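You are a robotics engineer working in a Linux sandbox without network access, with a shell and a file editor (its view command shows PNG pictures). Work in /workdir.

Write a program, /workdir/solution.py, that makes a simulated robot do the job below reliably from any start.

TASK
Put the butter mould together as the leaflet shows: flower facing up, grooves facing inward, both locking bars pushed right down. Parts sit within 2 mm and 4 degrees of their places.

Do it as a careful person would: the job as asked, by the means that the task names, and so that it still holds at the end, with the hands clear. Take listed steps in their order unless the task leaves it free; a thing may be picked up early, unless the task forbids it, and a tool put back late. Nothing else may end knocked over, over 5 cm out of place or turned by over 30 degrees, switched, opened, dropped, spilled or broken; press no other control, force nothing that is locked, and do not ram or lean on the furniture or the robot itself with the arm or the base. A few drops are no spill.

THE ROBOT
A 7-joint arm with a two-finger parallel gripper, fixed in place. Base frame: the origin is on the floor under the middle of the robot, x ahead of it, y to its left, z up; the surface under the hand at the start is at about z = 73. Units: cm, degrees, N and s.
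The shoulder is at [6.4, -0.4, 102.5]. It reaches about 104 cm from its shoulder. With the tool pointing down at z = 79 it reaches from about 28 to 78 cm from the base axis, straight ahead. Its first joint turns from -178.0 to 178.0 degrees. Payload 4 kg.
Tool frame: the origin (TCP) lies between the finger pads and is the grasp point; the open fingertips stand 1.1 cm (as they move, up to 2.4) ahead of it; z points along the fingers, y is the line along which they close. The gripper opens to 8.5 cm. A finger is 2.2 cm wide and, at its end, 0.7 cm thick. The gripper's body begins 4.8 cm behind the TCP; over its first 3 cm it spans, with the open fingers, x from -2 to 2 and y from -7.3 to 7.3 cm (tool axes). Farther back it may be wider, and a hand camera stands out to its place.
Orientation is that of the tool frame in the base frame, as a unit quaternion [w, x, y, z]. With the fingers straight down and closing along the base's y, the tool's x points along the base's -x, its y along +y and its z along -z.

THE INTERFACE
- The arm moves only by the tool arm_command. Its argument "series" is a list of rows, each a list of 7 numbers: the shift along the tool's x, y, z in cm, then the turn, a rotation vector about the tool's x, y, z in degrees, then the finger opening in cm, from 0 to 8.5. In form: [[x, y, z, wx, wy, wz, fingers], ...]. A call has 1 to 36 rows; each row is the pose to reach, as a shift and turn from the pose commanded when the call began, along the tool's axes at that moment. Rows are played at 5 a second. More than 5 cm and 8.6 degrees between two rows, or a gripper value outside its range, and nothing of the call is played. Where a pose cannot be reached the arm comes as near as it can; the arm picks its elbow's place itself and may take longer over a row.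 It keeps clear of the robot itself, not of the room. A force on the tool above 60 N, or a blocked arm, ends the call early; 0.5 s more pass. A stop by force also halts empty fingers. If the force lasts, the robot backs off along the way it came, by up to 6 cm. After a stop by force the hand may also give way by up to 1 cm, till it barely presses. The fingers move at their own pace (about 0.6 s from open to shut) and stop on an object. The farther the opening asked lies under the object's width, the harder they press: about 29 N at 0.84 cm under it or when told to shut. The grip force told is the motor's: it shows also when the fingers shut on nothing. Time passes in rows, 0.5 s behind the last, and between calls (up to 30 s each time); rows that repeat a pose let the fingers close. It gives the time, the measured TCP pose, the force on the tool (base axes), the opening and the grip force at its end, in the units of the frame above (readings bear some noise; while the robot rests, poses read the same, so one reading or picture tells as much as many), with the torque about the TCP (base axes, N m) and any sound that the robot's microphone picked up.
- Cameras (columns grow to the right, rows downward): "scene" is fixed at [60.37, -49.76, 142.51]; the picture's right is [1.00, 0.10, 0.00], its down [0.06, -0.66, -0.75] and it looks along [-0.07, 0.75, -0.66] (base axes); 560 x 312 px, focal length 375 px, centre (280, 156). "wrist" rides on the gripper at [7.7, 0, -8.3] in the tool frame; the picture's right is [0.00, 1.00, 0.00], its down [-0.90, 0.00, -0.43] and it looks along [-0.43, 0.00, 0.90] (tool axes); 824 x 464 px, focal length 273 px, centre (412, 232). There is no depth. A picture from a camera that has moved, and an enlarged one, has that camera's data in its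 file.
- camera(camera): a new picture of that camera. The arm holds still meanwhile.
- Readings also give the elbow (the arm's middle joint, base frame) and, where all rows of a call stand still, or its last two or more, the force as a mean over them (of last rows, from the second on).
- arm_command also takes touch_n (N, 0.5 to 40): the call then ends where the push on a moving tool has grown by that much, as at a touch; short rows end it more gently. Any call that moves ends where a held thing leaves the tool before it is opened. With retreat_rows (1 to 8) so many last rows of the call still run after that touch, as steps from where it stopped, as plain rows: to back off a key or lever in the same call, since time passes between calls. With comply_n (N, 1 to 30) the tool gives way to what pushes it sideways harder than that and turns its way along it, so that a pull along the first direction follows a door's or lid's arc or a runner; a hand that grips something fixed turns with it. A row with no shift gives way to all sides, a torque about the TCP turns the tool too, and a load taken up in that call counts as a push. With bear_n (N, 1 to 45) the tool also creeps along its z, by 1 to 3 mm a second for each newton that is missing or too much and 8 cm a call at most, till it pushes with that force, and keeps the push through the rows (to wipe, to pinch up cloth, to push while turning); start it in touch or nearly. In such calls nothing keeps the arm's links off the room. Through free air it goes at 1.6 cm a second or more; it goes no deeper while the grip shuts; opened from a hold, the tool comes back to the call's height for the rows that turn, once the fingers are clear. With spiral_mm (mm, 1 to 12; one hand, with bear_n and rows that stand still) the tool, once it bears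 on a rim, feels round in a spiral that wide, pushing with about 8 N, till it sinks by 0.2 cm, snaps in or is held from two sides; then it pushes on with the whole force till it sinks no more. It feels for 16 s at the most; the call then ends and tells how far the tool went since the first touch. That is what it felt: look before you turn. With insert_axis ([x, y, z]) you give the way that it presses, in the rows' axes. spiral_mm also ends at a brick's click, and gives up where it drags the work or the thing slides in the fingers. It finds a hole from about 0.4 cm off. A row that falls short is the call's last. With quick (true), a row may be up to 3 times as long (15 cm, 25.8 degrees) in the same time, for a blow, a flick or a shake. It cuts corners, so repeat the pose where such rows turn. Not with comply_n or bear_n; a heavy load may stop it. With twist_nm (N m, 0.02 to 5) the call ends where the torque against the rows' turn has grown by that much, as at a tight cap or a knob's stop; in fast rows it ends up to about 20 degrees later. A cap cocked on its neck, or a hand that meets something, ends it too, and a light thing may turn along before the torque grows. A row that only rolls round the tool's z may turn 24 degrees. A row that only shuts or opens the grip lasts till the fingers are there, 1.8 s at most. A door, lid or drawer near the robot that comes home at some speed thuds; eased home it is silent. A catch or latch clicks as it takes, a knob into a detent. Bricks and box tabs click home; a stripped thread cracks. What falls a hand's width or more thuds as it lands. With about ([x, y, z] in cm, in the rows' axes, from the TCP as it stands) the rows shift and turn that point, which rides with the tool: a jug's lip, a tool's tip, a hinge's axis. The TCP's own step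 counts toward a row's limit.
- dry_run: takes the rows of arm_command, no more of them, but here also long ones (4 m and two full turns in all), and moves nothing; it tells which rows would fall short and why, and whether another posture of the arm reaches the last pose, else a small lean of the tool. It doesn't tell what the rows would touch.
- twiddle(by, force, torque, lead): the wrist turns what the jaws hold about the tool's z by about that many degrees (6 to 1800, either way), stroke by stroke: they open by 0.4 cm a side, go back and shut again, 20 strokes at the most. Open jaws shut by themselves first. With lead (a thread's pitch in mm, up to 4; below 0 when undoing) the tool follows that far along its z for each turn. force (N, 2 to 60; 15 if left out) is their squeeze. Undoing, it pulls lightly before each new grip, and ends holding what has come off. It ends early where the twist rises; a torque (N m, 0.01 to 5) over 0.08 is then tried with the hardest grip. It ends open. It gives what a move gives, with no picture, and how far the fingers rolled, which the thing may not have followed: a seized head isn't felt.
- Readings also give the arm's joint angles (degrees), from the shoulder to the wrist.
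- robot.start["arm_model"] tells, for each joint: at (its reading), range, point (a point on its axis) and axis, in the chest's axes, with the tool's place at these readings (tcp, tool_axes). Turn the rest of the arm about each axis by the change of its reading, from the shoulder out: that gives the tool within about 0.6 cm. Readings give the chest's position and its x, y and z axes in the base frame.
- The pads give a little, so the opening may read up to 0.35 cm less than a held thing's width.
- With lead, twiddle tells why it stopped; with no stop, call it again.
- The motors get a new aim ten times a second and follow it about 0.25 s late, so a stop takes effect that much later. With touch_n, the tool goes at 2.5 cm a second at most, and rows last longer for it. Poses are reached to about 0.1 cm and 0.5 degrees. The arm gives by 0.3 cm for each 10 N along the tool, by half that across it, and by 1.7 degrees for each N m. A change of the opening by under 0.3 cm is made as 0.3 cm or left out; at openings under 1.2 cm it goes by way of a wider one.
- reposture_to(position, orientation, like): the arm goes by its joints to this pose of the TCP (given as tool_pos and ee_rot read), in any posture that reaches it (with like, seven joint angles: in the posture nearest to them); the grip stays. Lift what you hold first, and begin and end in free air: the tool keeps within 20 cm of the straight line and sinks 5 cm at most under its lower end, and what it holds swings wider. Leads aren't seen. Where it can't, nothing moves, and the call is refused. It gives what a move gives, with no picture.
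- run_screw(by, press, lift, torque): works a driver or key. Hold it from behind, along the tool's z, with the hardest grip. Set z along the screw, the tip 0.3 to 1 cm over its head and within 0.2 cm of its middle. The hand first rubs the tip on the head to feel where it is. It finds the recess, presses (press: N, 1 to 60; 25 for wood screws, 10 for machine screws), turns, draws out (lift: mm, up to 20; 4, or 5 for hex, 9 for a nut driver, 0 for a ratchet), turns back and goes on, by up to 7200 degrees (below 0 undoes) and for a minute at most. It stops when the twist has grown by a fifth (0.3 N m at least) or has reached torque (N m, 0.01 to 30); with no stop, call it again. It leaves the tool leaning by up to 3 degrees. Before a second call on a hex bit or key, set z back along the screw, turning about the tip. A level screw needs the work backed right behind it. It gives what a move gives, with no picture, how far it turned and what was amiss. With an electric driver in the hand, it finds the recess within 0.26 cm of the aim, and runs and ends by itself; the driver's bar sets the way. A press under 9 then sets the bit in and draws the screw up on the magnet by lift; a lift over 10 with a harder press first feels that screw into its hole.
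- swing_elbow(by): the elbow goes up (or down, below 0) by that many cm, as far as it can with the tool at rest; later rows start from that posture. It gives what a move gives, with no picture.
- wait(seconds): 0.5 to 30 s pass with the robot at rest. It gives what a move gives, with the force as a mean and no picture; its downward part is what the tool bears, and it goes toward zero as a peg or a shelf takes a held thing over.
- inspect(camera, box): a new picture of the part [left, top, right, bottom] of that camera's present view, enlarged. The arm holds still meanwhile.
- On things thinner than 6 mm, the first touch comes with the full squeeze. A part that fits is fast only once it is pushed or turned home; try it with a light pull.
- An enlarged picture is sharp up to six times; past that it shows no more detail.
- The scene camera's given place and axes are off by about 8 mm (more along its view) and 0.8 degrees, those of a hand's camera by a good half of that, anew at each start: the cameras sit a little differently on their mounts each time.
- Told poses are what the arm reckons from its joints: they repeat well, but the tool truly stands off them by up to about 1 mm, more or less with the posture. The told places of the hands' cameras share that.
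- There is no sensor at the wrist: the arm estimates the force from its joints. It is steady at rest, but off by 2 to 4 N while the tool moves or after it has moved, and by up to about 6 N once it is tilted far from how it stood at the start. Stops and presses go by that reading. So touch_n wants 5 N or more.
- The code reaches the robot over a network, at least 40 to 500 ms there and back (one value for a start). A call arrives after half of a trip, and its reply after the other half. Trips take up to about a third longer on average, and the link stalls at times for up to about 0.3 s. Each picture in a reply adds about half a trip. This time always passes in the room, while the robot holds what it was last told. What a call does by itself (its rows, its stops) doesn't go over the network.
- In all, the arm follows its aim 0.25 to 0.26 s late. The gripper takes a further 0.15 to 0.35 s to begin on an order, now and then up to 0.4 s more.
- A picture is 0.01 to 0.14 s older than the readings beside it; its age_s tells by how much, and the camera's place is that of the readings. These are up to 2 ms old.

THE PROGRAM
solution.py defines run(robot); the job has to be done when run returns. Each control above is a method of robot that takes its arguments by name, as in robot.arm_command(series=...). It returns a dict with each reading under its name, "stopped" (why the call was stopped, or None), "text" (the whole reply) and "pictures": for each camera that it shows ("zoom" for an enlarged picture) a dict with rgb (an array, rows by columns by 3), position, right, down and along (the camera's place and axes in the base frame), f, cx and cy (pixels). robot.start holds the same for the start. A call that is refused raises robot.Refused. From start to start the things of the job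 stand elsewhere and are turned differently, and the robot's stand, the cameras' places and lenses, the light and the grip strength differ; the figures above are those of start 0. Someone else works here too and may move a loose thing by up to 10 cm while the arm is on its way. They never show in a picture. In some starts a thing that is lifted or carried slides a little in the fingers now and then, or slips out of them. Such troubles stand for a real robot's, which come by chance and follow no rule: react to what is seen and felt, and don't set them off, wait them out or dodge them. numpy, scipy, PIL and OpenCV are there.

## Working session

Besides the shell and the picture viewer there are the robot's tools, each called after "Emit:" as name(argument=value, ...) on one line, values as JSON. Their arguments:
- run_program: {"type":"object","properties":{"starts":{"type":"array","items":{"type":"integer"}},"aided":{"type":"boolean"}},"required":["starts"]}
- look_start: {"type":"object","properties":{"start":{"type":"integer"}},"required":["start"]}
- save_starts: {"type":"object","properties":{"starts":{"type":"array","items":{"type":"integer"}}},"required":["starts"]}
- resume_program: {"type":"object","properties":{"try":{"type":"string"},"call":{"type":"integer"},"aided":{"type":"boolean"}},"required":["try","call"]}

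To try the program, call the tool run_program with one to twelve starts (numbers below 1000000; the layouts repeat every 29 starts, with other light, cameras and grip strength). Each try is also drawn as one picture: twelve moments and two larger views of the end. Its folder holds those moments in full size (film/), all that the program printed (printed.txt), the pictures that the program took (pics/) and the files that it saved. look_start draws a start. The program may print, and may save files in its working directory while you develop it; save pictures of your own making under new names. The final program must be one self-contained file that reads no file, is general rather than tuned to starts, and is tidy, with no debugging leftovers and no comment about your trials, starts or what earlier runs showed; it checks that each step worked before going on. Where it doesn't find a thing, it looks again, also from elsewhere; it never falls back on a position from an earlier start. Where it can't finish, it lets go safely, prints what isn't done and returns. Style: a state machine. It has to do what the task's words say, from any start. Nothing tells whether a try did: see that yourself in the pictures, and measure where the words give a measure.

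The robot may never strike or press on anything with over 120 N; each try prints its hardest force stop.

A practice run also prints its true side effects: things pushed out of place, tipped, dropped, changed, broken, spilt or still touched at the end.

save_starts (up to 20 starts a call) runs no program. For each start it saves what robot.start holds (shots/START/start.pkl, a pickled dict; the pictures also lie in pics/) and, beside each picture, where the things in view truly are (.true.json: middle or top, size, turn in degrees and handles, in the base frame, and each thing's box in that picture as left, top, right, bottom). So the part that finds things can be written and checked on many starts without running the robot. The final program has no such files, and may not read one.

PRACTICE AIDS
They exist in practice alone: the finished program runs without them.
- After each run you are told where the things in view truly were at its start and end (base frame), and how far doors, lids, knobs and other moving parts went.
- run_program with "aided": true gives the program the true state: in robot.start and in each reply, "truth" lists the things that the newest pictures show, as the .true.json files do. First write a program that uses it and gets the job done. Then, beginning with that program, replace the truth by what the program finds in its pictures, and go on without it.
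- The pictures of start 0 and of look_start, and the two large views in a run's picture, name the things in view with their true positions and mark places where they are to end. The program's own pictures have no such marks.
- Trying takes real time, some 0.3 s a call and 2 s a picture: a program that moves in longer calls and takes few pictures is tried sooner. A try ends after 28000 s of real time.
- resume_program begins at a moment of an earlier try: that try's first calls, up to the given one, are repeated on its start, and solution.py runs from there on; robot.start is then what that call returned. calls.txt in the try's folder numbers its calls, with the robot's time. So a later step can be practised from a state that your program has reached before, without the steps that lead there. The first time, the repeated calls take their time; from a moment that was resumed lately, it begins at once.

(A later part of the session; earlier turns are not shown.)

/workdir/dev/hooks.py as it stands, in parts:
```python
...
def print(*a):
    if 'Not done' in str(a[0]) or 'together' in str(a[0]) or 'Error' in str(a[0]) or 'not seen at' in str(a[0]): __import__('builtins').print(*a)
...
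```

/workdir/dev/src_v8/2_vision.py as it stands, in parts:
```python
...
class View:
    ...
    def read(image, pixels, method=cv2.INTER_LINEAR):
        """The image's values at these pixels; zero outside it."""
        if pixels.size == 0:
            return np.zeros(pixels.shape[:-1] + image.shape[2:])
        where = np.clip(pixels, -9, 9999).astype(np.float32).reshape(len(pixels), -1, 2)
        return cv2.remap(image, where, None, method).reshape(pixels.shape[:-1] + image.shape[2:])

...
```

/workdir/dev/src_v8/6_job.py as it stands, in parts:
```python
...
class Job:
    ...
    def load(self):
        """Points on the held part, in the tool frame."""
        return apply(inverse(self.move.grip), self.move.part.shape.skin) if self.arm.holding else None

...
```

```bash
cd /workdir; cat src/4_table.py; cat dev/res.py; cat dev/hooks.py
```

```text
# ----------------------------------------------------------------------------
# What stands on the table
# ----------------------------------------------------------------------------

TABLE_HEIGHT = 73.0
HALF_TURN = pose(turn=(0, 0, 180))
ORDER = [FLOWER, LONG, LONG, SHORT, SHORT, BAR, BAR]
STOCK = [LONG, LONG, SHORT, SHORT, LONG_REST, SHORT_REST, FLOWER, BAR, BAR]
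RESTS = {LONG: LONG_REST, SHORT: SHORT_REST}
LOOSE_SPREAD = [0.6] * 3 + [6] * 3
SURE, LIKELY = 0.85, 0.65  # support in the pictures at which a part counts as found


def resting_spread(where, height=0.1, tilt=0.5):
    """Expected pose errors, in its own axes, of a thing that rests on something level."""
    axes = abs(where[:3, :3].T)
    return np.r_[axes @ [1, 1, height], axes @ [tilt, tilt, 5]]


def look_alikes(shape, where):
    """The different ways that a part can lie with its main block at about this pose."""
    middle = pose(shape.solids[0].mean(0))

    def turned(*turns):
        return [where @ middle @ pose(turn=turn) @ inverse(middle) for turn in turns]

    if shape is SHORT:
        return [max(turned((0, turn, 0), (0, turn + 180, 0)), key=lambda p: p[2, 2]) for turn in (0, 90)]
    return turned((0, 0, 0), (180, 0, 0), (0, 180, 0), (0, 0, 180))[:4 if shape is LONG else 2]


class Table:
    """The model of the work place, built from pictures."""

    def __init__(self):
        self.height, self.base, self.leaflet, self.off_top = TABLE_HEIGHT, None, None, None
        self.loose, self.placed = [], []

    @property
    def bodies(self):
        return [b for b in (self.base, self.leaflet) if b] + self.loose + self.placed

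    def without(self, *left_out):
        return [b for b in self.bodies if b not in left_out]

    # The base and the leaflet

    def spot_base(self, view, centre, reach):
        """The base as this view alone shows it, or None."""
        best, best_support = None, 0.85
        for where in search_upright([view], BASE, self.height, centre, reach, 2):
            body = Body(BASE, where)
            fit([view], {body: [1, 1, 1, 1, 1, 3]}, radii=(0.4, 0.3, 0.2, 0.1))
            value = support([view], body)
            if value > best_support:
                best, best_support = body, value
        return best

    def spot_leaflet(self, view):
        """The leaflet, which stands along one side of the base and leans away from it, or None."""
        lean, best, best_support = pose(turn=(-LEAFLET_LEAN, 0, 0)), None, 0.82
        for side in (self.base.pose, self.base.pose @ HALF_TURN):
            steps = itertools.product(np.arange(-18, 19, 1.5), range(5, 17), range(-15, 16, 3))
            poses = [side @ pose((x, y, 0), (0, 0, yaw)) @ lean for x, y, yaw in [(0, 11, 0), *steps]]
            foot = search_poses([view], LEAFLET, poses, [self.base], blur=0.7) @ inverse(lean)
            steps = itertools.product(np.arange(-1.5, 1.6, 0.5), np.arange(-1.5, 1.6, 0.5), range(-3, 4))
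            poses = [foot @ pose((x, y, 0), (0, 0, yaw)) @ lean for x, y, yaw in sorted(steps, key=norm)]
            body = Body(LEAFLET, search_poses([view], LEAFLET, poses, [self.base], blur=0.3))
            fit([view], {body: [1, 1, 0.3, 1, 0.5, 2]}, others=[self.base], radii=(0.5, 0.3, 0.2))
            value = support([view], body, [self.base])
            if value > best_support:
                best, best_support = body, value
        return best

    def calibrate_hand(self, views):
        """Finds the base's exact pose and the hand camera's mounting error. Returns whether they fit."""
        guess, used = self.base.pose, []
        guess = pose((*guess[:2, 3], self.height), (0, 0, bearing(guess[:3, 0])))
        for view in views:
            seen = self.spot_base(view, guess[:3, 3], 4)
            if seen:
                if seen.pose[:3, 0] @ guess[:3, 0] < 0:
                    seen.pose = seen.pose @ HALF_TURN
                view.drift = view.drift @ inverse(view.pose) @ guess @ inverse(seen.pose) @ view.pose
                used.append(view)
        if len(used) < 4:
            return False
        base = Body(BASE, guess)
        fit(used, {base: [3, 3, 1, 0.1, 0.1, 4]}, radii=(0.2, 0.15, 0.12, 0.1, 0.08),
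            drift=[0.015] * 3 + [0.02] * 3, calibrate=True)
        self.leaflet.pose = base.pose @ inverse(self.base.pose) @ self.leaflet.pose
        self.base, self.height = base, base.pose[2, 3]
        return max(norm(view.drift[:3, 3]) for view in used) < 0.25 and support(used, base) > 0.8

    def calibrate_scene(self, view):
        """Finds the fixed camera's mounting error. Returns whether the view shows the base."""
        seen = self.spot_base(view, self.base.centre, 5)
        if seen:
            if seen.pose[:3, 0] @ self.base.pose[:3, 0] < 0:
                seen.pose = seen.pose @ HALF_TURN
            view.camera.error = inverse(view.told) @ self.base.pose @ inverse(seen.pose) @ view.pose
            fit([view], {}, self.without(self.leaflet), [self.leaflet], radii=(0.4, 0.3, 0.2, 0.2), calibrate=True)
        return seen is not None

    # Loose things

    def meter(self, view):
        """Takes the bare table's brightness and colour in this view as the reference for tones."""
        line = np.arange(-36, 36, 0.7)
        points = apply(self.base.pose, np.array(list(itertools.product(line, line[20:-20], [0]))))
        colours = view.read(view.image, view.project(points[view.shows(points, self.bodies)])[0])
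        colours = colours[view.tone(colours, "wood") < 0.05]
        if len(colours) > 30:
            view.table_level = np.median(colours[:, 1])
        if len(colours) > 1000:
            view.camera.cast = np.median(-np.diff(colours), axis=0)
        return view

    def chart(self, views):
        """Notes where the table's top ends, or is taken up by things that the model doesn't have."""
        line = np.arange(-50, 51)
        points = apply(self.base.pose, np.array(list(itertools.product(line, line, [0]))))
        votes = 1.0 * (np.min([b.distance(points) for b in self.bodies], axis=0) < 1.5)
        for view in (v for v in views if v.table_level is not None):
            colours = view.read(view.image, view.project(points)[0])
            bare = (view.tone(colours, "wood") < 0.3) & (abs(colours[:, 1] - view.table_level) < 0.7)
            votes += view.shows(points, self.bodies) * (bare - 0.6)
        top = cv2.medianBlur(np.uint8(votes > 0).reshape(len(line), -1), 5)
        regions = cv2.connectedComponents(top, connectivity=4)[1].ravel()
        self.off_top = cKDTree(points[regions != regions[len(regions) // 2], :2])

    def margin(self, points):
        """How far these points lie inside the table's top, seen from above."""
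        charted = 50 - abs(apply(inverse(self.base.pose), points)[..., :2]).max(-1)
        return np.minimum(self.off_top.query(points[..., :2])[0], charted)

    def lacking(self, shape):
        return STOCK.count(shape) - sum(b.shape is shape for b in self.loose + self.placed)

    def upright_guesses(self, shape, views, centre, reach, floor):
        poses = search_upright(views, shape, self.height + floor, centre, reach, self.lacking(shape) + 3,
                               [self.leaflet])
        poses += [b.pose @ pose((0, side * REST_Y, -REST_FLOOR))
                  for b in self.loose if RESTS.get(b.shape) is shape for side in SIDES]
        return poses + [p @ HALF_TURN for p in poses if shape is LONG]

    def fallen_guesses(self, shape, views):
        return [p for where in search_fallen(views, shape, self.height, 6, self.bodies)
                for p in look_alikes(shape, where)]

    def rate(self, body, views, spread):
        """Fits the body to the views, and tells how well they bear it out.

        A pose that is sunk into the table, floats in the air or matches a drawing on the leaflet counts for nothing.
        """
        others = self.without(body)
        fit(views, {body: spread}, others=others, radii=(0.25, 0.15, 0.1))
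        skin = body.skin
        lowest = skin[:, 2].min() - self.height
        touching = any(b.distance(skin).min() <= 0.5 for b in self.placed + self.loose if b is not body)
        afloat = lowest > LONG_REST.size[2] + 0.4 and not touching
        printed = (self.leaflet.distance(skin) < -0.6).mean() > 0.15 or self.leaflet.distance(body.centre) < 0.3
        return 0 if lowest < -0.4 or afloat or printed else support(views, body, others)

    def second_thoughts(self, body, views):
        """The poses that the body's is easily mistaken for: slid along one of its axes, or turned over."""
        poses = look_alikes(body.shape, body.pose)
        for axis, size in zip(np.eye(3), body.shape.size):
            for side in SIDES:
                slid = [body.pose @ pose(side * step * axis) for step in np.arange(0.4, 1 + size / 2, 0.2)]
                poses.append(search_poses(views, body.shape, slid, self.bodies))
        return poses

    def best_fits(self, shape, guesses, views):
        """Bodies fitted at these guessed poses, each with its support; the best few are followed up."""
        def rated(poses):
            bodies = [Body(shape, where) for where in poses]
            pairs = [(self.rate(b, views, LOOSE_SPREAD), b) for b in bodies]
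            return [(value, b) for value, b in pairs if value and not any(map(b.overlaps, self.bodies))]

        pairs, followed = rated(guesses), []
        for _ in range(6):
            pairs.sort(key=lambda pair: -pair[0])
            fresh = [b for _, b in pairs if all(norm(b.corners - f.corners).max() > 0.4 for f in followed)]
            if not fresh or (followed and pairs[0][0] > 0.9):
                break
            followed.append(fresh[0])
            pairs += rated(self.second_thoughts(fresh[0], views))
        return sorted(pairs, key=lambda pair: -pair[0])

    def adopt(self, rated, needed):
        """Adds the best of these (support, body) pairs to the model, as far as such things are lacking."""
        for value, body in sorted(rated, key=lambda pair: -pair[0]):
            if value > needed and self.lacking(body.shape) and not any(map(body.overlaps, self.bodies)):
                self.loose.append(body)

    def take_stock(self, views):
        """Finds the rests and the parts as they stand before the work."""
        for shape in dict.fromkeys(STOCK):
            guesses = self.upright_guesses(shape, views, self.base.centre, 42, REST_FLOOR * (shape in RESTS))
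            bodies = [Body(shape, where) for where in guesses]
            self.adopt([(self.rate(b, views, resting_spread(b.pose)), b) for b in bodies], 0.6)

    def refind(self, part, view):
        """The part's pose in a close view, if it is still at about the same spot; else None."""
        shape, others, guesses, rated = part.shape, self.without(part), [part.pose], []
        upright = part.pose[2, 2] > 0.998
        if upright:
            for where in search_upright([view], shape, part.pose[2, 3], part.centre, 3, 2, [self.leaflet]):
                where = where if where[:3, 0] @ part.pose[:3, 0] > 0 else where @ HALF_TURN
                guesses += [where, where @ HALF_TURN] if shape is LONG else [where]
        for body in (Body(shape, where) for where in guesses):
            spread = resting_spread(body.pose) if upright else [0.05] * 3 + [0.5] * 3
            fit([view], {body: spread}, others=others, radii=(0.25, 0.15, 0.1))
            rated.append((support([view], body, others), body.pose))
        value, where = max(rated, key=lambda pair: pair[0])
        return where if value > (0.7 if upright else 0.55) else None

    def revise(self, views, centre, reach, needed):
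        """Brings the model up to date with close views of one region.

        An empty joint has many of its part's edges, so a part counts as found on the mould only when that is sure.
        """
        self.register(views)
        for view in views:
            floor = view.at_heights(np.dstack(np.meshgrid(*map(np.arange, view.size))), self.height).reshape(-1, 3)
            over_table = (self.margin(floor) > 1.2) & ~self.leaflet.hides(floor, view.pose[:3, 3])
            view.over_table = np.uint8(over_table).reshape(view.clear.shape)
        doubtful = [b for b in self.loose + self.topmost if norm((b.centre - centre)[:2]) < reach
                    and (self.rate(b, views, LOOSE_SPREAD) < 0.8 or b in self.placed and not self.seated(b))]
        self.loose, self.placed = ([b for b in some if b not in doubtful] for some in (self.loose, self.placed))
        for shape in dict.fromkeys(STOCK):
            for lacking in range(self.lacking(shape), 0, -1):
                guesses = [b.pose for b in doubtful if b.shape is shape]
                for floor in {0, REST_FLOOR * (shape in RESTS)}:
                    guesses += self.upright_guesses(shape, views, centre, reach, floor)
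                if shape in ORDER:
                    guesses += self.fallen_guesses(shape, views)
                if shape is self.due:
                    guesses += self.free_places(shape)
                rated = [(value, b) for value, b in self.best_fits(shape, guesses, views)
                         if value > SURE or not self.over_base(b)]
                self.adopt(rated[:1], needed if shape in ORDER else LIKELY)
                if self.lacking(shape) == lacking:
                    break

    # The mould

    @property
    def due(self):
        """The shape that comes next, or None."""
        return next((s for s in ORDER if sum(b.shape is s for b in self.placed) < ORDER.count(s)), None)

    @property
    def topmost(self):
        """The parts of the mould that no later part shuts in."""
        return [b for b in self.placed if b.shape is self.placed[-1].shape]

    def over_base(self, body):
        """Whether the body lies on the base or the mould, if only in part."""
        space = box(BASE.size[0], BASE.size[1], BASE_TOP - 0.5, 30)
        return box_distance(apply(inverse(self.base.pose), body.skin), space).min() < -0.5

    def next_parts(self):
        """The loose parts to choose from: first those on the mould, then fallen ones, and none from under another."""
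        due = [b for b in self.loose if b.shape is self.due]
        in_the_way = [b for b in self.loose if b.shape in ORDER and self.over_base(b)]
        parts = in_the_way or [b for b in due if b.pose[2, 2] < 0.9] or due
        return [b for b in parts if not any(other.lies_on(b) for other in parts)]

    def crowding(self, part):
        """The loose parts that stand close to this one, the nearest first."""
        gaps = {b: b.distance(part.skin).min() for b in self.loose if b.shape in ORDER and b is not part}
        return sorted((b for b in gaps if gaps[b] < 2), key=gaps.get)

    def places(self, shape):
        """Where parts of this shape belong, as the mould stands now."""
        base = self.base.pose
        if shape is FLOWER:
            return [base @ pose((0, 0, BASE_TOP - TENON))]
        if shape is LONG:
            return [side @ pose((0, -SLOT_Y, BASE_TOP - SLOT_DEPTH)) for side in (base, base @ HALF_TURN)]
        boards = [inverse(base) @ b.pose for b in self.placed if b.shape is LONG]
        boards.sort(key=lambda board: board[1, 3])
        x = GROOVE_X if shape is SHORT else NOTCH_X
        height = BASE_TOP if shape is SHORT else BASE_TOP - SLOT_DEPTH + BOARD_HEIGHT - 2 * NOTCH_DEPTH
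        places = []
        for side in SIDES:
            a, b = (apply(board, (s * x, 0, BOARD_HEIGHT)) for board, s in zip(boards, (side, -side)))
            places.append(base @ pose((*(a + b)[:2] / 2, height), (0, 0, bearing(b - a))))
        return places

    def place_of(self, part):
        """The place nearest to the part, turned the way that the part is."""
        place = min(self.places(part.shape), key=lambda p: norm(p[:3, 3] - part.pose[:3, 3]))
        backward = part.shape is not LONG and place[:3, 0] @ part.pose[:3, 0] < 0
        return place @ HALF_TURN if backward else place

    def top_offsets(self, part):
        """How far the corners of the part's top are from where they belong."""
        top = corners(part.shape.bounds)[1::2]
        return apply(part.pose, top) - apply(self.place_of(part), top)

    def seated(self, part, height=0.22):
        offsets = self.top_offsets(part)
        return norm(offsets[:, :2]).max() < 0.35 and abs(offsets[:, 2]).max() < height

    def free_places(self, shape):
        """The places of this shape that are still empty, in every way that the part may be turned there."""
        taken = [b.pose[:3, 3] for b in self.placed if b.shape is shape]
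        free = [p for p in self.places(shape) if all(norm(p[:3, 3] - t) > 3 for t in taken)]
        return free if shape is LONG else free + [p @ HALF_TURN for p in free]

    def register(self, views, free=None, others=(), slack=1.0, radii=(0.25, 0.15, 0.1, 0.06, 0.05)):
        """Ties the views to the base, and measures the parts of the mould and the free bodies in them."""
        for part in self.placed:
            if part.shape is not LONG:
                part.pose = self.place_of(part)
        play = {b: slack * np.array([0.05, 0.03, 0.02, 0.15, 0.05, 0.1]) for b in self.placed}
        others = [self.leaflet, *self.loose, *others]
        fit(views, {**play, **(free or {})}, [self.base], others, radii, drift=[0.1] * 6)
RESUME = ('027_start71', '142_search')

import pickle, time
np.set_printoptions(suppress=True, precision=2, linewidth=200)
OUT = []
def say(*a):
    OUT.append(' '.join(str(x) for x in a))
    open('trace.txt', 'a').write(OUT[-1] + '\n')
NAMES = {id(v): k for k, v in list(globals().items()) if isinstance(v, Shape)}
def pack(b):
    return None if b is None else (NAMES[id(b.shape)], b.pose.copy())
class Spy:
    def __init__(self, robot):
        self._r = robot; self.start = robot.start; self.Refused = robot.Refused; self.n = 0; self.pics = 0; self.job = None
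    def __getattr__(self, k):
        if k in ('rng', 'left'): raise AttributeError(k)
        f = getattr(self._r, k)
        def g(**kw):
            r = f(**kw); self.n += 1
            if k in ('inspect', 'camera'):
                j = self.job; self.pics += 1
                pic = dict(list(r['pictures'].values())[0]); pic['rgb'] = cv2.imencode('.png', pic['rgb'])[1]
                pickle.dump(dict(pic=pic, gap=j.arm.gap, tool=j.arm.tool, elbow=j.arm.told_elbow, snap=snapshot(j), truth=r.get('truth')), open(f'v{self.n:03d}.pkl', 'wb'))
                say(f'  #{self.n} pic', kw['camera'], round(pic['f']))
            elif k != 'dry_run':
                ser = kw.get('series', [[0] * 7])
                say(f'  #{self.n} {k} n={len(ser)}', np.array(ser[-1]), {a: b for a, b in kw.items() if a not in ('series', 'insert_axis')} or '', '->', r['tool_pos'], 'F', r['contact_force'], 'gap', r['finger_gap'], 't', r['clock'], r['joint angles'] if k in ('swing_elbow', 'reposture_to') else '', (r['stopped'] or '')[:60], r.get('sound') or '')
                open('texts.txt', 'a').write(f'#{self.n} ' + r['text'] + '\n')
            return r
        return g
def snapshot(j):
    t = j.table; m = j.move
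    return dict(serror=j.arm.scene.error, mount=j.arm.camera.mount, error=j.arm.camera.error, cast=j.arm.camera.cast, height=t.height, base=pack(t.base), leaflet=pack(t.leaflet),
                loose=[pack(b) for b in t.loose], placed=[pack(b) for b in t.placed], holding=j.arm.holding, off=t.off_top and np.float16(t.off_top.data),
                opening=j.arm.opening, aim=j.arm.aim, seat=j.seat, last_seen=j.last_seen,
                move=m and dict(vars(m), part=pack(m.part)))
def restore(j, s):
    un = lambda p: None if p is None else Body(globals()[p[0]], p[1])
    t = j.table; c = j.arm.camera; j.arm.scene.error = s['serror']
    c.mount, c.error, c.cast, t.height, t.base, t.leaflet = s['mount'], s['error'], s['cast'], s['height'], un(s['base']), un(s['leaflet'])
    t.loose, t.placed = ([un(p) for p in s[k]] for k in ('loose', 'placed'))
    t.loose += [un(p) for p in s.get('rests', [])]
    if s.get('off') is not None: t.off_top = cKDTree(s['off'])
    j.arm.holding, j.arm.opening, j.arm.aim, j.seat, j.last_seen = s['holding'], s['opening'], s['aim'], s['seat'], s.get('last_seen')
    if s['move']:
        part = un(s['move']['part'])
        part = next((b for b in t.loose + t.placed if b.shape is part.shape and np.allclose(b.pose, part.pose)), part)
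        j.move = Move(**dict(dict(into_mould=True), **dict(s['move'], part=part)))
def rel(j, b):
    return between(j.table.base.pose, b.pose)
def tell(b): return f'{b.shape.name} {b.centre} yaw {bearing(b.pose[:3, 0]):.0f} up {b.pose[2, :3]}'
def wrap_state(name):
    f = getattr(Job, name)
    def g(self, *a):
        t = time.process_time()
        pickle.dump(dict(snapshot(self), state=name), open(f's{self.robot.n:03d}_{name}.pkl', 'wb'))
        say(name.upper(), self.move.part.shape.name if self.move else '')
        before = {b: b.pose for b in self.table.loose + self.table.placed}
        try:
            r = f(self, *a)
        except (Trouble, self.robot.Refused) as e:
            say('!' + str(e)); raise
        finally:
            if name in ('check', 'verify'):
                for b in self.table.placed[-1 if name == 'check' else 0:] or self.table.loose[-1:]: say('  sits', b.shape.name, between(self.table.place_of(b), b.pose), 'sup', round(support(self.views, b, self.table.without(b)), 2))
        if name == 'calibrate': say('  base', as_vector(self.table.base.pose), 'H', as_vector(self.arm.camera.error))
        if name in ('calibrate', 'search'):
            for b in self.table.loose:
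                if b not in before or norm(between(before[b], b.pose)[:3]) > 0.3: say('  found', tell(b), 'sup', round(support(self.views, b, self.table.without(b)), 2) if name == 'search' else '')
        if name == 'choose' and r is State.APPROACH: say('  ' + ('fit' if self.move.into_mould else 'shift'), self.move.part.shape.name, 'lean', round(norm(lean_and_azimuth(self.move.pick)[0])), round(norm(lean_and_azimuth(self.move.goal @ self.move.grip)[0])), 'w', self.move.width, 'open', self.move.opening, 'goal', between(self.table.base.pose, self.move.goal), 'rolls', round(self.arm.roll(self.move.pick)), round(self.arm.roll(self.move.goal @ self.move.grip)))
        if name == 'approach': say('  seen', between(before[self.move.part], self.move.part.pose))
        if name in ('align', 'lower') and self.arm.holding: say('  off seat', between(self.seat @ inverse(self.move.grip), self.arm.tool @ inverse(self.move.grip)))
        if time.process_time() - t > 5: say('  cpu', round(time.process_time() - t, 1))
        return r
    setattr(Job, name, g)
for _s in State:
    if hasattr(Job, _s.name.lower()): wrap_state(_s.name.lower())
_reg = Table.register
def reg(self, views, *a, **k):
    Job.views = views; return _reg(self, views, *a, **k)
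Table.register = reg
_mh = Job.measure_held
def mh(self, *a, **k):
    g = self.move.grip; r = _mh(self, *a, **k)
    say('  held change', between(inverse(g), inverse(self.move.grip)), 'sup', [round(support([v], self.move.part, self.table.bodies), 2) for v in self.views], 'drifts', *[as_vector(v.drift) for v in self.views])
    return r
Job.measure_held = mh
def print(*a):
    if 'Not done' in str(a[0]) or 'together' in str(a[0]) or 'Error' in str(a[0]) or 'not seen at' in str(a[0]): __import__('builtins').print(*a)
RESUME = None
def experiment(job):
    job.run(job.first)
def run(robot):
    import glob
    spy = Spy(robot)
    if RESUME:
        folder = glob.glob('/workdir/runs/' + RESUME[0])[0]
        spy.start = pickle.load(open(folder + '/start.pkl', 'rb'))
    job = spy.job = Job(spy); job.first = State.UNTWIST
    pickle.dump(spy.start, open('start.pkl', 'wb'))
    if RESUME:
        snap = pickle.load(open(glob.glob(f'{folder}/s{RESUME[1]}*.pkl')[0], 'rb'))
        restore(job, snap); spy.n = int(RESUME[1][:3])
        job.arm._note(spy.wait(seconds=0.5)); job.first = State[snap['state'].upper().replace('INSERT', 'LOWER')]
    try:
        experiment(job)
    except Exception:
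        import traceback; say(traceback.format_exc()); print(OUT[-1][-300:])
```

```bash
cd /workdir; cat src/1_geometry.py; cat dev/x_drop.py dev/cfg.py; cat dev/sum.py dev/tr.sh; ls runs | tail -30
```

```text
"""Puts the butter mould together in the leaflet's order.

The flower block goes into the base's pocket, the long boards into its slots with their grooves inward,
the end boards into those grooves, and the locking bars into the notches, where they are pressed down.

All things are found by fitting box models of them to the camera pictures, and the base serves as the
gauge for both cameras. Each part is looked at before it is taken, again in the fingers over its place,
and once more after it has been let go. A part that has moved, fallen or does not sit right is searched
for, stood up if need be, and put in anew. The state machine is the class Job, at the end of the file.
"""

import itertools
from dataclasses import dataclass, replace
from enum import Enum, auto
from functools import lru_cache

import cv2
import numpy as np
from scipy.spatial import cKDTree
from scipy.spatial.transform import Rotation

# ----------------------------------------------------------------------------
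# Poses: 4 x 4 matrices, in cm and degrees
# ----------------------------------------------------------------------------


def pose(shift=(0, 0, 0), turn=(0, 0, 0)):
    """The pose with this shift and this rotation vector."""
    result = np.eye(4)
    result[:3, 3] = shift
    result[:3, :3] = Rotation.from_rotvec(np.array(turn, float), degrees=True).as_matrix()
    return result


def as_vector(p):
    """Shift and rotation vector of a pose, as six numbers."""
    return np.r_[p[:3, 3], Rotation.from_matrix(p[:3, :3]).as_rotvec(degrees=True)]


def inverse(p):
    result = np.eye(4)
    result[:3, :3] = p[:3, :3].T
    result[:3, 3] = -p[:3, :3].T @ p[:3, 3]
    return result


def between(a, b):
    """The step from pose a to pose b, in a's axes, as six numbers."""
    return as_vector(inverse(a) @ b)


def apply(p, points):
    return np.asarray(points, float) @ p[:3, :3].T + p[:3, 3]


def raised(p, height):
    return pose((0, 0, height)) @ p


def bearing(vector):
    return np.degrees(np.arctan2(vector[1], vector[0]))


def turn_onto(a, b):
    """The shortest rotation vector that takes direction a to direction b."""
    axis = np.cross(a, b)
    return axis / (norm(axis) + 1e-12) * np.degrees(np.arctan2(norm(axis), np.dot(a, b)))


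def wrap(angle):
    return (angle + 180) % 360 - 180


def norm(vectors):
    return np.linalg.norm(vectors, axis=-1)


def ramp(value, low, high):
    """0 at low, 1 at high and linear in between."""
    return np.clip((value - low) / (high - low), 0, 1)


# ----------------------------------------------------------------------------
# Shapes: x is along a part, y across it (the way the fingers close), z is up
# ----------------------------------------------------------------------------


def box(length, width, bottom, top, x=0.0, y=0.0):
    return np.array([[x - length / 2, y - width / 2, bottom], [x + length / 2, y + width / 2, top]])


def corners(b):
    return np.array(list(itertools.product(*b.T)))


def box_skin(b, step):
    """Points all over a box's surface."""
    axes = [np.linspace(lo, hi, int(np.ceil((hi - lo) / step)) + 1) for lo, hi in b.T]
    points = np.stack(np.meshgrid(*axes, indexing="ij"), -1).reshape(-1, 3)
    return points[(np.isclose(points, b[0]) | np.isclose(points, b[1])).any(1)]


def box_distance(points, b):
    """Distance of points from a box; negative inside."""
    outside = np.maximum(b[0] - points, points - b[1])
    return norm(np.maximum(outside, 0)) + np.minimum(outside.max(-1), 0)


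def pierced(points, eye, boxes):
    """Which of the lines from the points to the eye pass through one of the boxes."""
    ray = (eye - points + 1e-9)[:, None]
    a = (boxes[:, 0] + 0.015 - points[:, None]) / ray
    b = (boxes[:, 1] - 0.015 - points[:, None]) / ray
    enter, leave = np.minimum(a, b).max(-1), np.maximum(a, b).min(-1)
    return ((leave > enter) & (leave > 0) & (enter < 1)).any(1)


class Shape:
    """Solid boxes less cut boxes, with points along its outer edges and on its faces.

    Annexes are boxes that the hand keeps clear of, but that are not looked for in pictures.
    """

    def __init__(self, name, solids, cuts=(), annexes=(), tone="light", bevel=0.12, step=0.4):
        self.name, self.tone, self.bevel, self.step = name, tone, bevel, step
        self.solids, self.bulk = np.array(solids), list(solids) + list(annexes)
        self.bounds = np.array([self.solids[:, 0].min(0), self.solids[:, 1].max(0)])
        self.centre = self.bounds.mean(0)
        self.size = self.bounds[1] - self.bounds[0]
        every = np.array(list(solids) + list(cuts))
        grid = [np.unique(every[:, :, axis].round(5)) for axis in range(3)]
        middles = np.stack(np.meshgrid(*[(g[1:] + g[:-1]) / 2 for g in grid], indexing="ij"), -1)
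        filled = np.zeros(middles.shape[:3], bool)
        for i, b in enumerate(every):
            filled[box_distance(middles, b) < 0] = i < len(solids)
        self.cells = np.array([[[grid[a][i[a] + k] for a in range(3)] for k in (0, 1)]
                               for i in np.argwhere(filled)])
        self._sample_edges(grid, np.pad(filled, 1).astype(int))
        self._sample_faces()
        self.skin = np.concatenate([box_skin(b, 2 * step) for b in self.solids])

    def contains(self, points):
        points = points[..., None, :]
        return ((points >= self.cells[:, 0]) & (points <= self.cells[:, 1])).all(-1).any(-1)

    def _sample_edges(self, grid, filled):
        samples = []
        for a in range(3):
            b, c = (a + 1) % 3, (a + 2) % 3
            cells = filled.transpose(a, b, c)[1:-1]
            for j, k in itertools.product(range(len(grid[b])), range(len(grid[c]))):
                start = 0
                for around, run in itertools.groupby(cells[:, j:j + 2, k:k + 2].tolist()):
                    end, around = start + len(list(run)), np.array(around)
                    low, high, start = grid[a][start], grid[a][end], end
                    if around.sum() != 1:
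                        continue
                    normals = np.zeros((2, 3))
                    normals[0, b] = around[0].sum() - around[1].sum()
                    normals[1, c] = around[:, 0].sum() - around[:, 1].sum()
                    count, label = max(1, int((high - low) / self.step)), len(samples)
                    for along in np.linspace(low, high, count + 2)[1:-1]:
                        point = np.roll([along, grid[b][j], grid[c][k]], a)
                        samples.append((point, np.eye(3)[a], normals, label))
        self.points, self.tangents, self.normals, self.labels = map(np.array, zip(*samples))

    def _sample_faces(self):
        points, normals = [], []
        for cell, axis, side in itertools.product(self.cells, range(3), (0, 1)):
            lines = [np.linspace(lo, hi, int((hi - lo) / (2 * self.step)) + 3)[1:-1] for lo, hi in cell.T]
            lines[axis] = [cell[side, axis]]
            normal = np.eye(3)[axis] * (2 * side - 1)
            face = np.array(list(itertools.product(*lines)))
            if box_distance(face[0] + 0.01 * normal, self.cells.transpose(1, 0, 2)).min() > 0:
                points.append(face)
                normals.append(np.tile(normal, (len(face), 1)))
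        self.face_points, self.face_normals = np.concatenate(points), np.concatenate(normals)


BASE_TOP, SLOT_DEPTH, SLOT_Y, TENON = 2.2, 1.0, 3.5, 0.6
BOARD_HEIGHT, GROOVE_X, NOTCH_X, NOTCH_DEPTH = 7.2, 5.46, 7.39, 1.0
REST_FLOOR, REST_Y = 0.8, 3.0
SIDES = (-1, 1)

BASE = Shape("base", [box(21.2, 12, 0, BASE_TOP)],
             [box(18.08, 1.48, BASE_TOP - SLOT_DEPTH, BASE_TOP, y=s * SLOT_Y) for s in SIDES]
             + [box(6.08, 3.08, BASE_TOP - 0.8, BASE_TOP)],
             [box(2.2, 2.2, 0, 0.8, y=s * 7.1) for s in SIDES], step=0.5)
FLOWER = Shape("flower block", [box(9.8, 5.5, TENON, 2.2), box(6, 3, 0, TENON)], tone="dark")
LONG = Shape("long board", [box(17.95, 1.4, 0, BOARD_HEIGHT)],
             [box(1.08, 0.5, 0, BOARD_HEIGHT, x=s * GROOVE_X, y=0.45) for s in SIDES]
             + [box(1.28, 1.4, BOARD_HEIGHT - NOTCH_DEPTH, BOARD_HEIGHT, x=s * NOTCH_X) for s in SIDES])
SHORT = Shape("end board", [box(6.5, 1.0, 0, 6.2)], step=0.3)
BAR = Shape("locking bar", [box(11.2, 1.2, 0, 3)],
            [box(1.48, 1.2, 0, NOTCH_DEPTH, x=s * SLOT_Y) for s in SIDES], tone="dark", step=0.3)
LONG_REST = Shape("rest", [box(10, 9.6, 0, 2.4)], [box(10, 1.56, REST_FLOOR, 2.4, y=s * REST_Y) for s in SIDES])
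SHORT_REST = Shape("rest", [box(4.8, 9.5, 0, 2.4)], [box(4.8, 1.16, REST_FLOOR, 2.4, y=s * REST_Y) for s in SIDES])
LEAFLET = Shape("leaflet", [box(42, 0.3, 0.5, 30.5)], annexes=[box(42, 6, 0.5, 28, y=3)],
                tone="any", bevel=0, step=1.2)
LEAFLET_LEAN = 30


class Body:
    """A shape at a pose in the room."""

    def __init__(self, shape, where):
        self.shape, self.pose = shape, where

    @property
    def centre(self):
        return apply(self.pose, self.shape.centre)

    @property
    def corners(self):
        return apply(self.pose, corners(self.shape.bounds))

    @property
    def skin(self):
        return apply(self.pose, self.shape.skin)

    def distance(self, points):
        local = apply(inverse(self.pose), points)
        return np.min([box_distance(local, b) for b in self.shape.bulk], axis=0)

    def overlaps(self, other):
        """Whether the two would have to share the same room."""
        return any(b.shape.contains(apply(inverse(b.pose) @ a.pose, a.shape.face_points - 0.3 * a.shape.face_normals))
                   .mean() > 0.04 for a, b in ((self, other), (other, self)))

    def lies_on(self, other):
        return self.centre[2] > other.centre[2] and other.distance(self.skin).min() < 0.3

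    def hides(self, points, eye):
        to_local = inverse(self.pose)
        points, eye = apply(to_local, points), apply(to_local, eye)
        hidden = pierced(points, eye, self.shape.bounds[None])
        hidden[hidden] = pierced(points[hidden], eye, self.shape.cells)
        return hidden


def fingertip(gap):
    """How far the fingertips stand ahead of the TCP; they swing forward as they shut."""
    return np.sqrt(5.75 ** 2 - (gap / 2 - 0.57) ** 2) - 3.3


def finger_boxes(gap):
    """Pads, knuckles and links of both fingers, in the tool frame; the pads come first."""
    tip, inner = fingertip(gap), gap / 2
    pieces = [(1.1, inner, inner + 0.8, tip - 3.75, tip),
              (1.1, inner + 0.7, inner + 1.4, tip - 3.75, tip - 1.3),
              (1.4, inner + 0.1, inner + 2.2, tip - 5.2, tip - 3.75),
              (1.4, inner + 1.0, inner + 3.2, tip - 5.9, tip - 4.4),
              (2.0, min(inner, 0.7), inner + 1.5, -7.8, tip - 4.6 if gap < 3.5 else -4.8),
              (2.0, inner, inner + 1.5, -7.8, tip - 3.8),
              (1.4, 3.0, max(6.3, inner + 3.2), -9.5, tip - 5.6)]
    return np.array([box(2 * half, high - low, back, front, y=side * (low + high) / 2)
                     for half, low, high, back, front in pieces for side in SIDES])


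HAND_BOXES = np.array([box(4, 8.6, -8.5, -6.2), box(8, 8.6, -15, -8.3), box(9.4, 9.4, -36, -14),
                       box(4.4, 3.2, -11.8, -7.3, x=8.3), box(5, 9.4, -19, -13.5, x=6),
                       box(2.6, 4.4, -14.5, -8.8, x=-4.9)])
HAND_SKIN = np.concatenate([box_skin(b, 1.5) for b in HAND_BOXES])


@lru_cache(maxsize=None)
def hand_skin(gap, pads=True):
    """Points all over the hand, in the tool frame."""
    return np.concatenate([box_skin(b, 0.8) for b in finger_boxes(gap)[0 if pads else 4:]] + [HAND_SKIN])

_grasp = Job.grasp
def grasp_(self):
    spy = self.robot; shape = self.move.part.shape
    if not hasattr(spy, 'rng'): spy.rng = np.random.default_rng(int(spy.start['pictures']['scene']['rgb'].sum()) + SEED); spy.count = {}
    k = (shape, len(self.table.placed)); first = k not in spy.count; spy.count[k] = 1
    spy.left = int(spy.rng.integers(3, 32)) if first and self.move.into_mould and spy.rng.random() < CHANCE[NAMES[id(shape)]] else None
    return _grasp(self)
Job.grasp = grasp_
def arm_command(self, **kw):
    real = Spy.__getattr__(self, 'arm_command'); arm = self.job.arm
    left = self.__dict__.get('left')
    if left is None or not arm.holding or kw.get('touch_n') == 6: 
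        if kw.get('touch_n') == 6: self.left = None
        return real(**kw)
    S = kw['series']
    if left >= len(S) - 2:
        self.left = max(left - (len(S) - 2), 0); return real(**kw)
    self.left = None; wide = min(arm.gap + 1.0, 8.5)
    tail = (S + S[-1:] * 2)[left:left + 3]
    real(series=(S[:left] + [r[:6] + [wide] for r in tail + tail[-1:] * 2])[:36])
    r = dict(real(series=[[0] * 6 + [arm.opening]] * 5)); say('!FORCED at row', left, 'of', len(S))
    r['stopped'] = None if r['finger_gap'] > arm.opening + 0.3 and False else 'the held thing left the tool; the commanded pose is now the measured one'
    return r
Spy.arm_command = arm_command
SEED = 11; CHANCE = dict(FLOWER=0.3, LONG=0.55, SHORT=0.45, BAR=0.25)
import sys,re,glob
for pat in sys.argv[1:]:
  for r in sorted(glob.glob(f'/workdir/runs/{pat}*')):
    L=open(r+'/trace.txt').read().split('\n');out=[]
    for l in L:
        m=re.match(r'^([A-Z_]+) ',l)
        if m:
            s=m.group(1)
            if s=='LOWER': out.append('L')
            elif s in('SEARCH','RECOVER','VERIFY','DRAG'): out.append(s[:3].lower())
        m=re.match(r'^  (fit|shift) (...).* lean (\d+) (\d+)',l)
        if m: out.append('|'+('~' if m.group(1)=='shift' else '')+m.group(2)+(f'{m.group(3)}/{m.group(4)}' if int(m.group(3))+int(m.group(4))>8 else ''))
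        if 'spiral' in l: out.append('@')
        if 'held change' in l:
            v=[float(x) for x in l[l.index('[')+1:l.index(']')].split()]
            if max(map(abs,v[:3]))>.3 or max(map(abs,v[3:]))>1.5: out.append(f'({v[0]:.1f},{v[2]:.1f},{v[4]:.0f})')
        if l.startswith('!') and not (out and out[-1][:4]=='[FOR' and 'slipped' in l): out.append('['+('FORCED' if 'FORCED' in l else l[1:60].replace('the ',''))+']')
        if l.startswith('Traceback'): out.append('CRASH')
    print(r.split('/')[-1],' '.join(out))
#!/bin/bash
# usage: tr.sh run from-regex [lines]
grep -v ' pic \|^  File\|^    ' /workdir/runs/$1/trace.txt | sed -n "/$2/,\$p" | sed "s/arm_command //; s/  */ /g; s/\[ /[/g; s/ \]/]/g; s/-0\. /0 /g; s/ 0\. / 0 /g; s/drifts.*//" | cut -c1-230 | head -${3:-60}
024_start4
025_start101
025_start102
025_start103
025_start104
025_start105
025_start106
025_start107
025_start108
025_start109
025_start110
025_start111
025_start112
026_start101
026_start103
026_start105
026_start106
026_start111
027_start59
027_start61
027_start63
027_start65
027_start67
027_start69
027_start71
027_start76
027_start78
027_start85
028_start71
029_start71
```

```bash
cd /workdir; python dev/sum.py 029; grep -n -i "swing\|reposture\|bear_n" runs/029_start71/trace.txt | sed "s/  */ /g" | cut -c1-260
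```

```text
029_start71 sea dra sea dra sea |~end46/45 [arm stopped on its way: fell short] rec sea dra sea dra sea dra sea dra sea [arm stopped on its way: fell short] rec sea [arm stopped on its way: fell short] rec sea dra sea dra sea dra sea dra sea
26: #163 arm_command n=11 [ 0.1 -3.82 -1.18 0. -0. -0. 0. ] {'bear_n': 8} -> [50.68, 50.95, 76.78] F [0.2, -1.1, -2.8] gap 0.36 t 381.2 stopped in row 3: the force on the tool passed its limit at 
44: #176 arm_command n=10 [-2.53 -3.09 -0.24 -0. -0. -0. 0. ] {'bear_n': 8} -> [50.58, 55.19, 76.56] F [-2.9, -4.3, 7.9] gap 0.0 t 419.4 
61: #187 swing_elbow n=1 [0 0 0 0 0 0 0] {'by': 6.17898367441812} -> [49.23, 53.81, 78.61] F [-2.5, -2.5, -3.3] gap 8.24 t 452.0 [71.7, 54.8, 14.0, 94.9, -78.0, -19.1, 39.7] 
78: #197 swing_elbow n=1 [0 0 0 0 0 0 0] {'by': 4.45505392772057} -> [56.26, 32.64, 105.5] F [-0.9, -1.9, -3.4] gap 8.51 t 477.7 [31.9, 30.6, -19.8, 70.9, -146.5, -69.4, 164.4] 
81: #200 swing_elbow n=1 [0 0 0 0 0 0 0] {'by': 3.564541723254763} -> [55.47, 19.5, 104.0] F [-0.1, -1.4, -4.1] gap 8.51 t 481.5 [-25.9, 19.8, -55.2, 102.8, -161.1, -33.7, 161.8] 
92: #207 swing_elbow n=1 [0 0 0 0 0 0 0] {'by': 7.643738008533518} -> [71.86, 21.72, 81.2] F [-0.9, 0.3, -4.4] gap 0.0 t 506.2 [0.5, 65.7, -27.3, 47.4, -174.4, -65.4, 166.4] 
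95: #210 arm_command n=12 [ 4.7 -1.61 0.58 -0. -0. -0. 0. ] {'bear_n': 8} -> [73.29, 22.85, 76.35] F [-0.2, 0.6, -1.1] gap 0.0 t 511.9 stopped in row 6: the force on the tool passed its limit at 
99: #213 swing_elbow n=1 [0 0 0 0 0 0 0] {'by': 5.149228086458976} -> [64.47, 28.92, 105.19] F [-1.6, -2.8, -1.5] gap 8.51 t 519.9 [28.4, 35.8, -14.0, 62.2, -148.9, -68.2, 167.5] 
102: #216 swing_elbow n=1 [0 0 0 0 0 0 0] {'by': 4.514726983517875} -> [63.91, 15.79, 104.15] F [1.0, -0.5, -2.9] gap 8.51 t 524.0 [-18.1, 26.3, -41.6, 89.8, -164.8, -38.4, 165.7] 
113: #223 swing_elbow n=1 [0 0 0 0 0 0 0] {'by': 7.449619251274186} -> [73.68, 22.67, 79.31] F [-1.9, -1.0, -3.7] gap 0.0 t 546.3 [2.8, 70.1, -25.8, 40.1, -175.3, -67.8, 167.4] 
116: #226 arm_command n=8 [ 2.6 -1.41 0.51 -0. 0. 0. 0. ] {'bear_n': 8} -> [76.36, 24.39, 76.33] F [-4.7, -3.7, 7.5] gap 0.0 t 552.5 
120: #229 swing_elbow n=1 [0 0 0 0 0 0 0] {'by': 4.779823582161583} -> [64.19, 29.65, 105.26] F [-0.6, -1.3, -2.3] gap 8.51 t 560.0 [28.6, 36.2, -15.4, 61.6, -147.8, -69.0, 167.2] 
123: #232 swing_elbow n=1 [0 0 0 0 0 0 0] {'by': 4.805645338050709} -> [63.68, 16.37, 104.14] F [-1.3, -2.1, -2.8] gap 8.51 t 564.2 [-17.1, 26.2, -40.9, 89.7, -165.8, -38.7, 166.9] 
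132: #239 swing_elbow n=1 [0 0 0 0 0 0 0] {'by': 5.414854010596429} -> [75.44, 25.28, 79.25] F [-0.8, 0.2, -1.7] gap 0.0 t 581.4 [18.5, 60.8, -11.2, 58.3, -155.5, -44.9, 142.5] 
135: #242 arm_command n=8 [ 1.41 2.6 0.51 -0. -0. -0. 0. ] {'bear_n': 8} -> [77.53, 22.66, 76.6] F [-2.3, -1.1, 7.7] gap 0.0 t 587.5 
141: #247 swing_elbow n=1 [0 0 0 0 0 0 0] {'by': 5.533740022263686} -> [65.2, 14.28, 104.14] F [-2.3, -0.4, -2.0] gap 8.51 t 597.2 [-18.8, 27.6, -40.7, 87.5, -165.9, -39.8, 166.8] 
151: #254 swing_elbow n=1 [0 0 0 0 0 0 0] {'by': 5.492690173887141} -> [77.4, 22.6, 79.24] F [0.0, -2.0, -2.6] gap 0.0 t 614.3 [15.0, 62.2, -13.4, 55.5, -154.3, -46.3, 175.6] 
154: #257 arm_command n=26 [ 3.62 11. 3.14 0. -0. 0. 0. ] {'bear_n': 8} -> [85.28, 15.86, 76.56] F [-0.2, -2.2, 3.0] gap 0.0 t 622.7 
170: #264 swing_elbow n=1 [0 0 0 0 0 0 0] {'by': 12.464155668109726} -> [74.93, 20.45, 104.88] F [-1.6, -1.0, -2.3] gap 8.48 t 633.8 [15.0, 45.3, -24.7, 48.3, -139.9, -71.6, 166.7] 
173: #267 swing_elbow n=1 [0 0 0 0 0 0 0] {'by': 6.793378940652616} -> [74.63, 7.31, 104.26] F [-1.0, -1.8, -4.4] gap 8.48 t 638.5 [-16.4, 37.7, -32.4, 67.5, -169.2, -49.6, 170.4] 
186: #276 arm_command n=8 [ 2.16 1.93 0.79 -0. -0. -0. 0. ] {'bear_n': 8} -> [87.72, 14.69, 76.53] F [-4.2, -0.1, 6.9] gap 0.0 t 665.1 
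192: #281 swing_elbow n=1 [0 0 0 0 0 0 0] {'by': 6.575209382628032} -> [75.41, 7.24, 104.35] F [-2.0, -0.1, -2.7] gap 8.48 t 674.9 [-15.5, 38.5, -31.4, 65.7, -169.5, -50.2, 171.1] 
203: #290 arm_command n=8 [ 0.49 2.95 0.18 -0. -0. -0. 0. ] {'bear_n': 8} -> [88.52, 11.63, 76.56] F [-0.8, -2.0, 6.0] gap 0.0 t 695.6 
209: #295 swing_elbow n=1 [0 0 0 0 0 0 0] {'by': 6.983972491546638} -> [76.03, 4.44, 104.37] F [-1.7, -2.1, -1.0] gap 8.48 t 705.5 [-17.0, 39.2, -29.8, 63.5, -172.0, -51.9, 172.6] 
220: #304 arm_command n=9 [-1.81 2.3 -0.66 -0. -0. -0. 0. ] {'bear_n': 8} -> [86.87, 9.61, 76.56] F [-1.4, 0.1, 9.5] gap 0.0 t 725.9 
226: #309 swing_elbow n=1 [0 0 0 0 0 0 0] {'by': 7.185905293607334} -> [74.19, 2.4, 104.43] F [-2.0, -0.4, -2.6] gap 8.48 t 736.0 [-21.1, 37.2, -32.3, 67.9, -171.1, -50.6, 171.6] 
238: #318 arm_command n=8 [ 1.41 -2.6 0.51 -0. -0. -0. 0. ] {'bear_n': 8} -> [88.54, 12.05, 76.55] F [-3.0, -2.2, 6.3] gap 0.0 t 756.0 
```

```bash
cd /workdir; python - <<'E'
import re,glob,numpy as np
# joint statistics over all aided dev runs 026/027/029
for r in sorted(glob.glob('runs/02[679]*')):
    try: t=open(r+'/texts.txt').read()
    except: continue
    J=np.array([[float(x) for x in m.split(',')] for m in re.findall(r'joint angles: \[([^\]]*)\]',t)])
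    print(r[5:],len(J),'min',J.min(0).round(),'max',J.max(0).round())
E
python - <<'E'
import pickle
s=pickle.load(open('/workdir/runs/027_start71/start.pkl','rb'))
m=s['arm_model']
for k,v in m.items(): print(k,v)
E
```

```text
026_start101 94 min [  16.    8.  -31.   27.  -18.   29. -114.] max [ 66.  68.  14. 110.  21. 100. 111.]
026_start103 127 min [ -16.   -1.  -11.   20.  -67.  -48. -103.] max [ 79.  78.  66. 118.  15. 107. 119.]
026_start105 168 min [ -24.   -3.  -28.   28.  -65.    0. -113.] max [100.  80.  66. 119.  23. 105. 125.]
026_start106 93 min [  18.   -0.  -34.   29.  -21.   30. -112.] max [ 62.  52.  15. 116.  25. 109. 106.]
026_start111 123 min [  -0.   -2.  -20.   19.  -40.   29. -111.] max [ 69.  74.  34. 116.  21. 103. 113.]
027_start59 102 min [   6.   -2.  -30.   31.  -37.    6. -102.] max [ 68.  68.  54. 117.  18. 113. 141.]
027_start61 139 min [ -20.   -1.  -43.   25.  -23.    5. -116.] max [ 68.  73.  24. 117.  60. 111. 106.]
027_start63 132 min [  -0.   -1.  -31.   23.  -46.  -84. -112.] max [ 76.  80.  54. 138.  24. 110. 108.]
027_start65 161 min [ -20.    1.  -47.   20.  -52.  -23. -119.] max [ 70.  76.  50. 117.  37. 106. 106.]
027_start67 97 min [   3.    6.  -39.   19.  -11.   30. -116.] max [ 40.  75.   7. 112.  30. 105. 108.]
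027_start69 123 min [ -26.   -0.  -40.   18.  -44.  -35. -150.] max [ 83.  76.  48. 120.  85. 105. 120.]
027_start71 134 min [ -53.   -3.  -68.   19.  -53.  -18. -122.] max [ 78.  84.  77. 118.  51. 106. 120.]
027_start76 163 min [ -21.    0.  -33.   22.  -69.  -66. -114.] max [ 94.  76.  54. 128.  29. 105. 109.]
027_start78 106 min [ -26.    5.  -17.   21.  -32.   30. -110.] max [ 22.  77.  37. 113.  14. 102. 113.]
027_start85 126 min [  -1.   -2.  -24.   23.  -42.   20. -113.] max [ 66.  76.  42. 116.  26. 100. 111.]
029_start71 128 min [ -32.   -1.  -90.   15. -175.  -99.  -85.] max [ 87.  86.  40. 117.  31.  99. 177.]
at [59.61, 14.39, -0.97, 86.43, 0.19, 79.19, 119.44]
range [[-175.0, 175.0], [-126.0, 126.0], [-175.0, 175.0], [2.0, 145.0], [-175.0, 175.0], [-117.0, 117.0], [-175.0, 175.0]]
point [[6.0, 0.0, -12.84], [6.46, -0.27, 0.0], [9.66, 3.91, 20.38], [11.75, 8.74, 40.76], [21.24, 26.88, 36.85], [26.34, 35.96, 34.86], [26.31, 35.97, 18.12]]
axis [[0.0, 0.0, 1.0], [-0.8626, 0.5059, 0.0], [-0.1257, -0.2143, -0.9686], [-0.8708, 0.4917, 0.0042], [-0.4822, -0.8557, 0.1877], [-0.8711, 0.4911, 0.0009], [0.0009, -0.0003, 1.0]]
slides [False, False, False, False, False, False, False]
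tcp [26.29, 35.98, 3.91]
tool_axes [[-1.0, -0.0005, 0.0009], [-0.0005, 1.0, 0.0003], [-0.0009, 0.0003, -1.0]]
```

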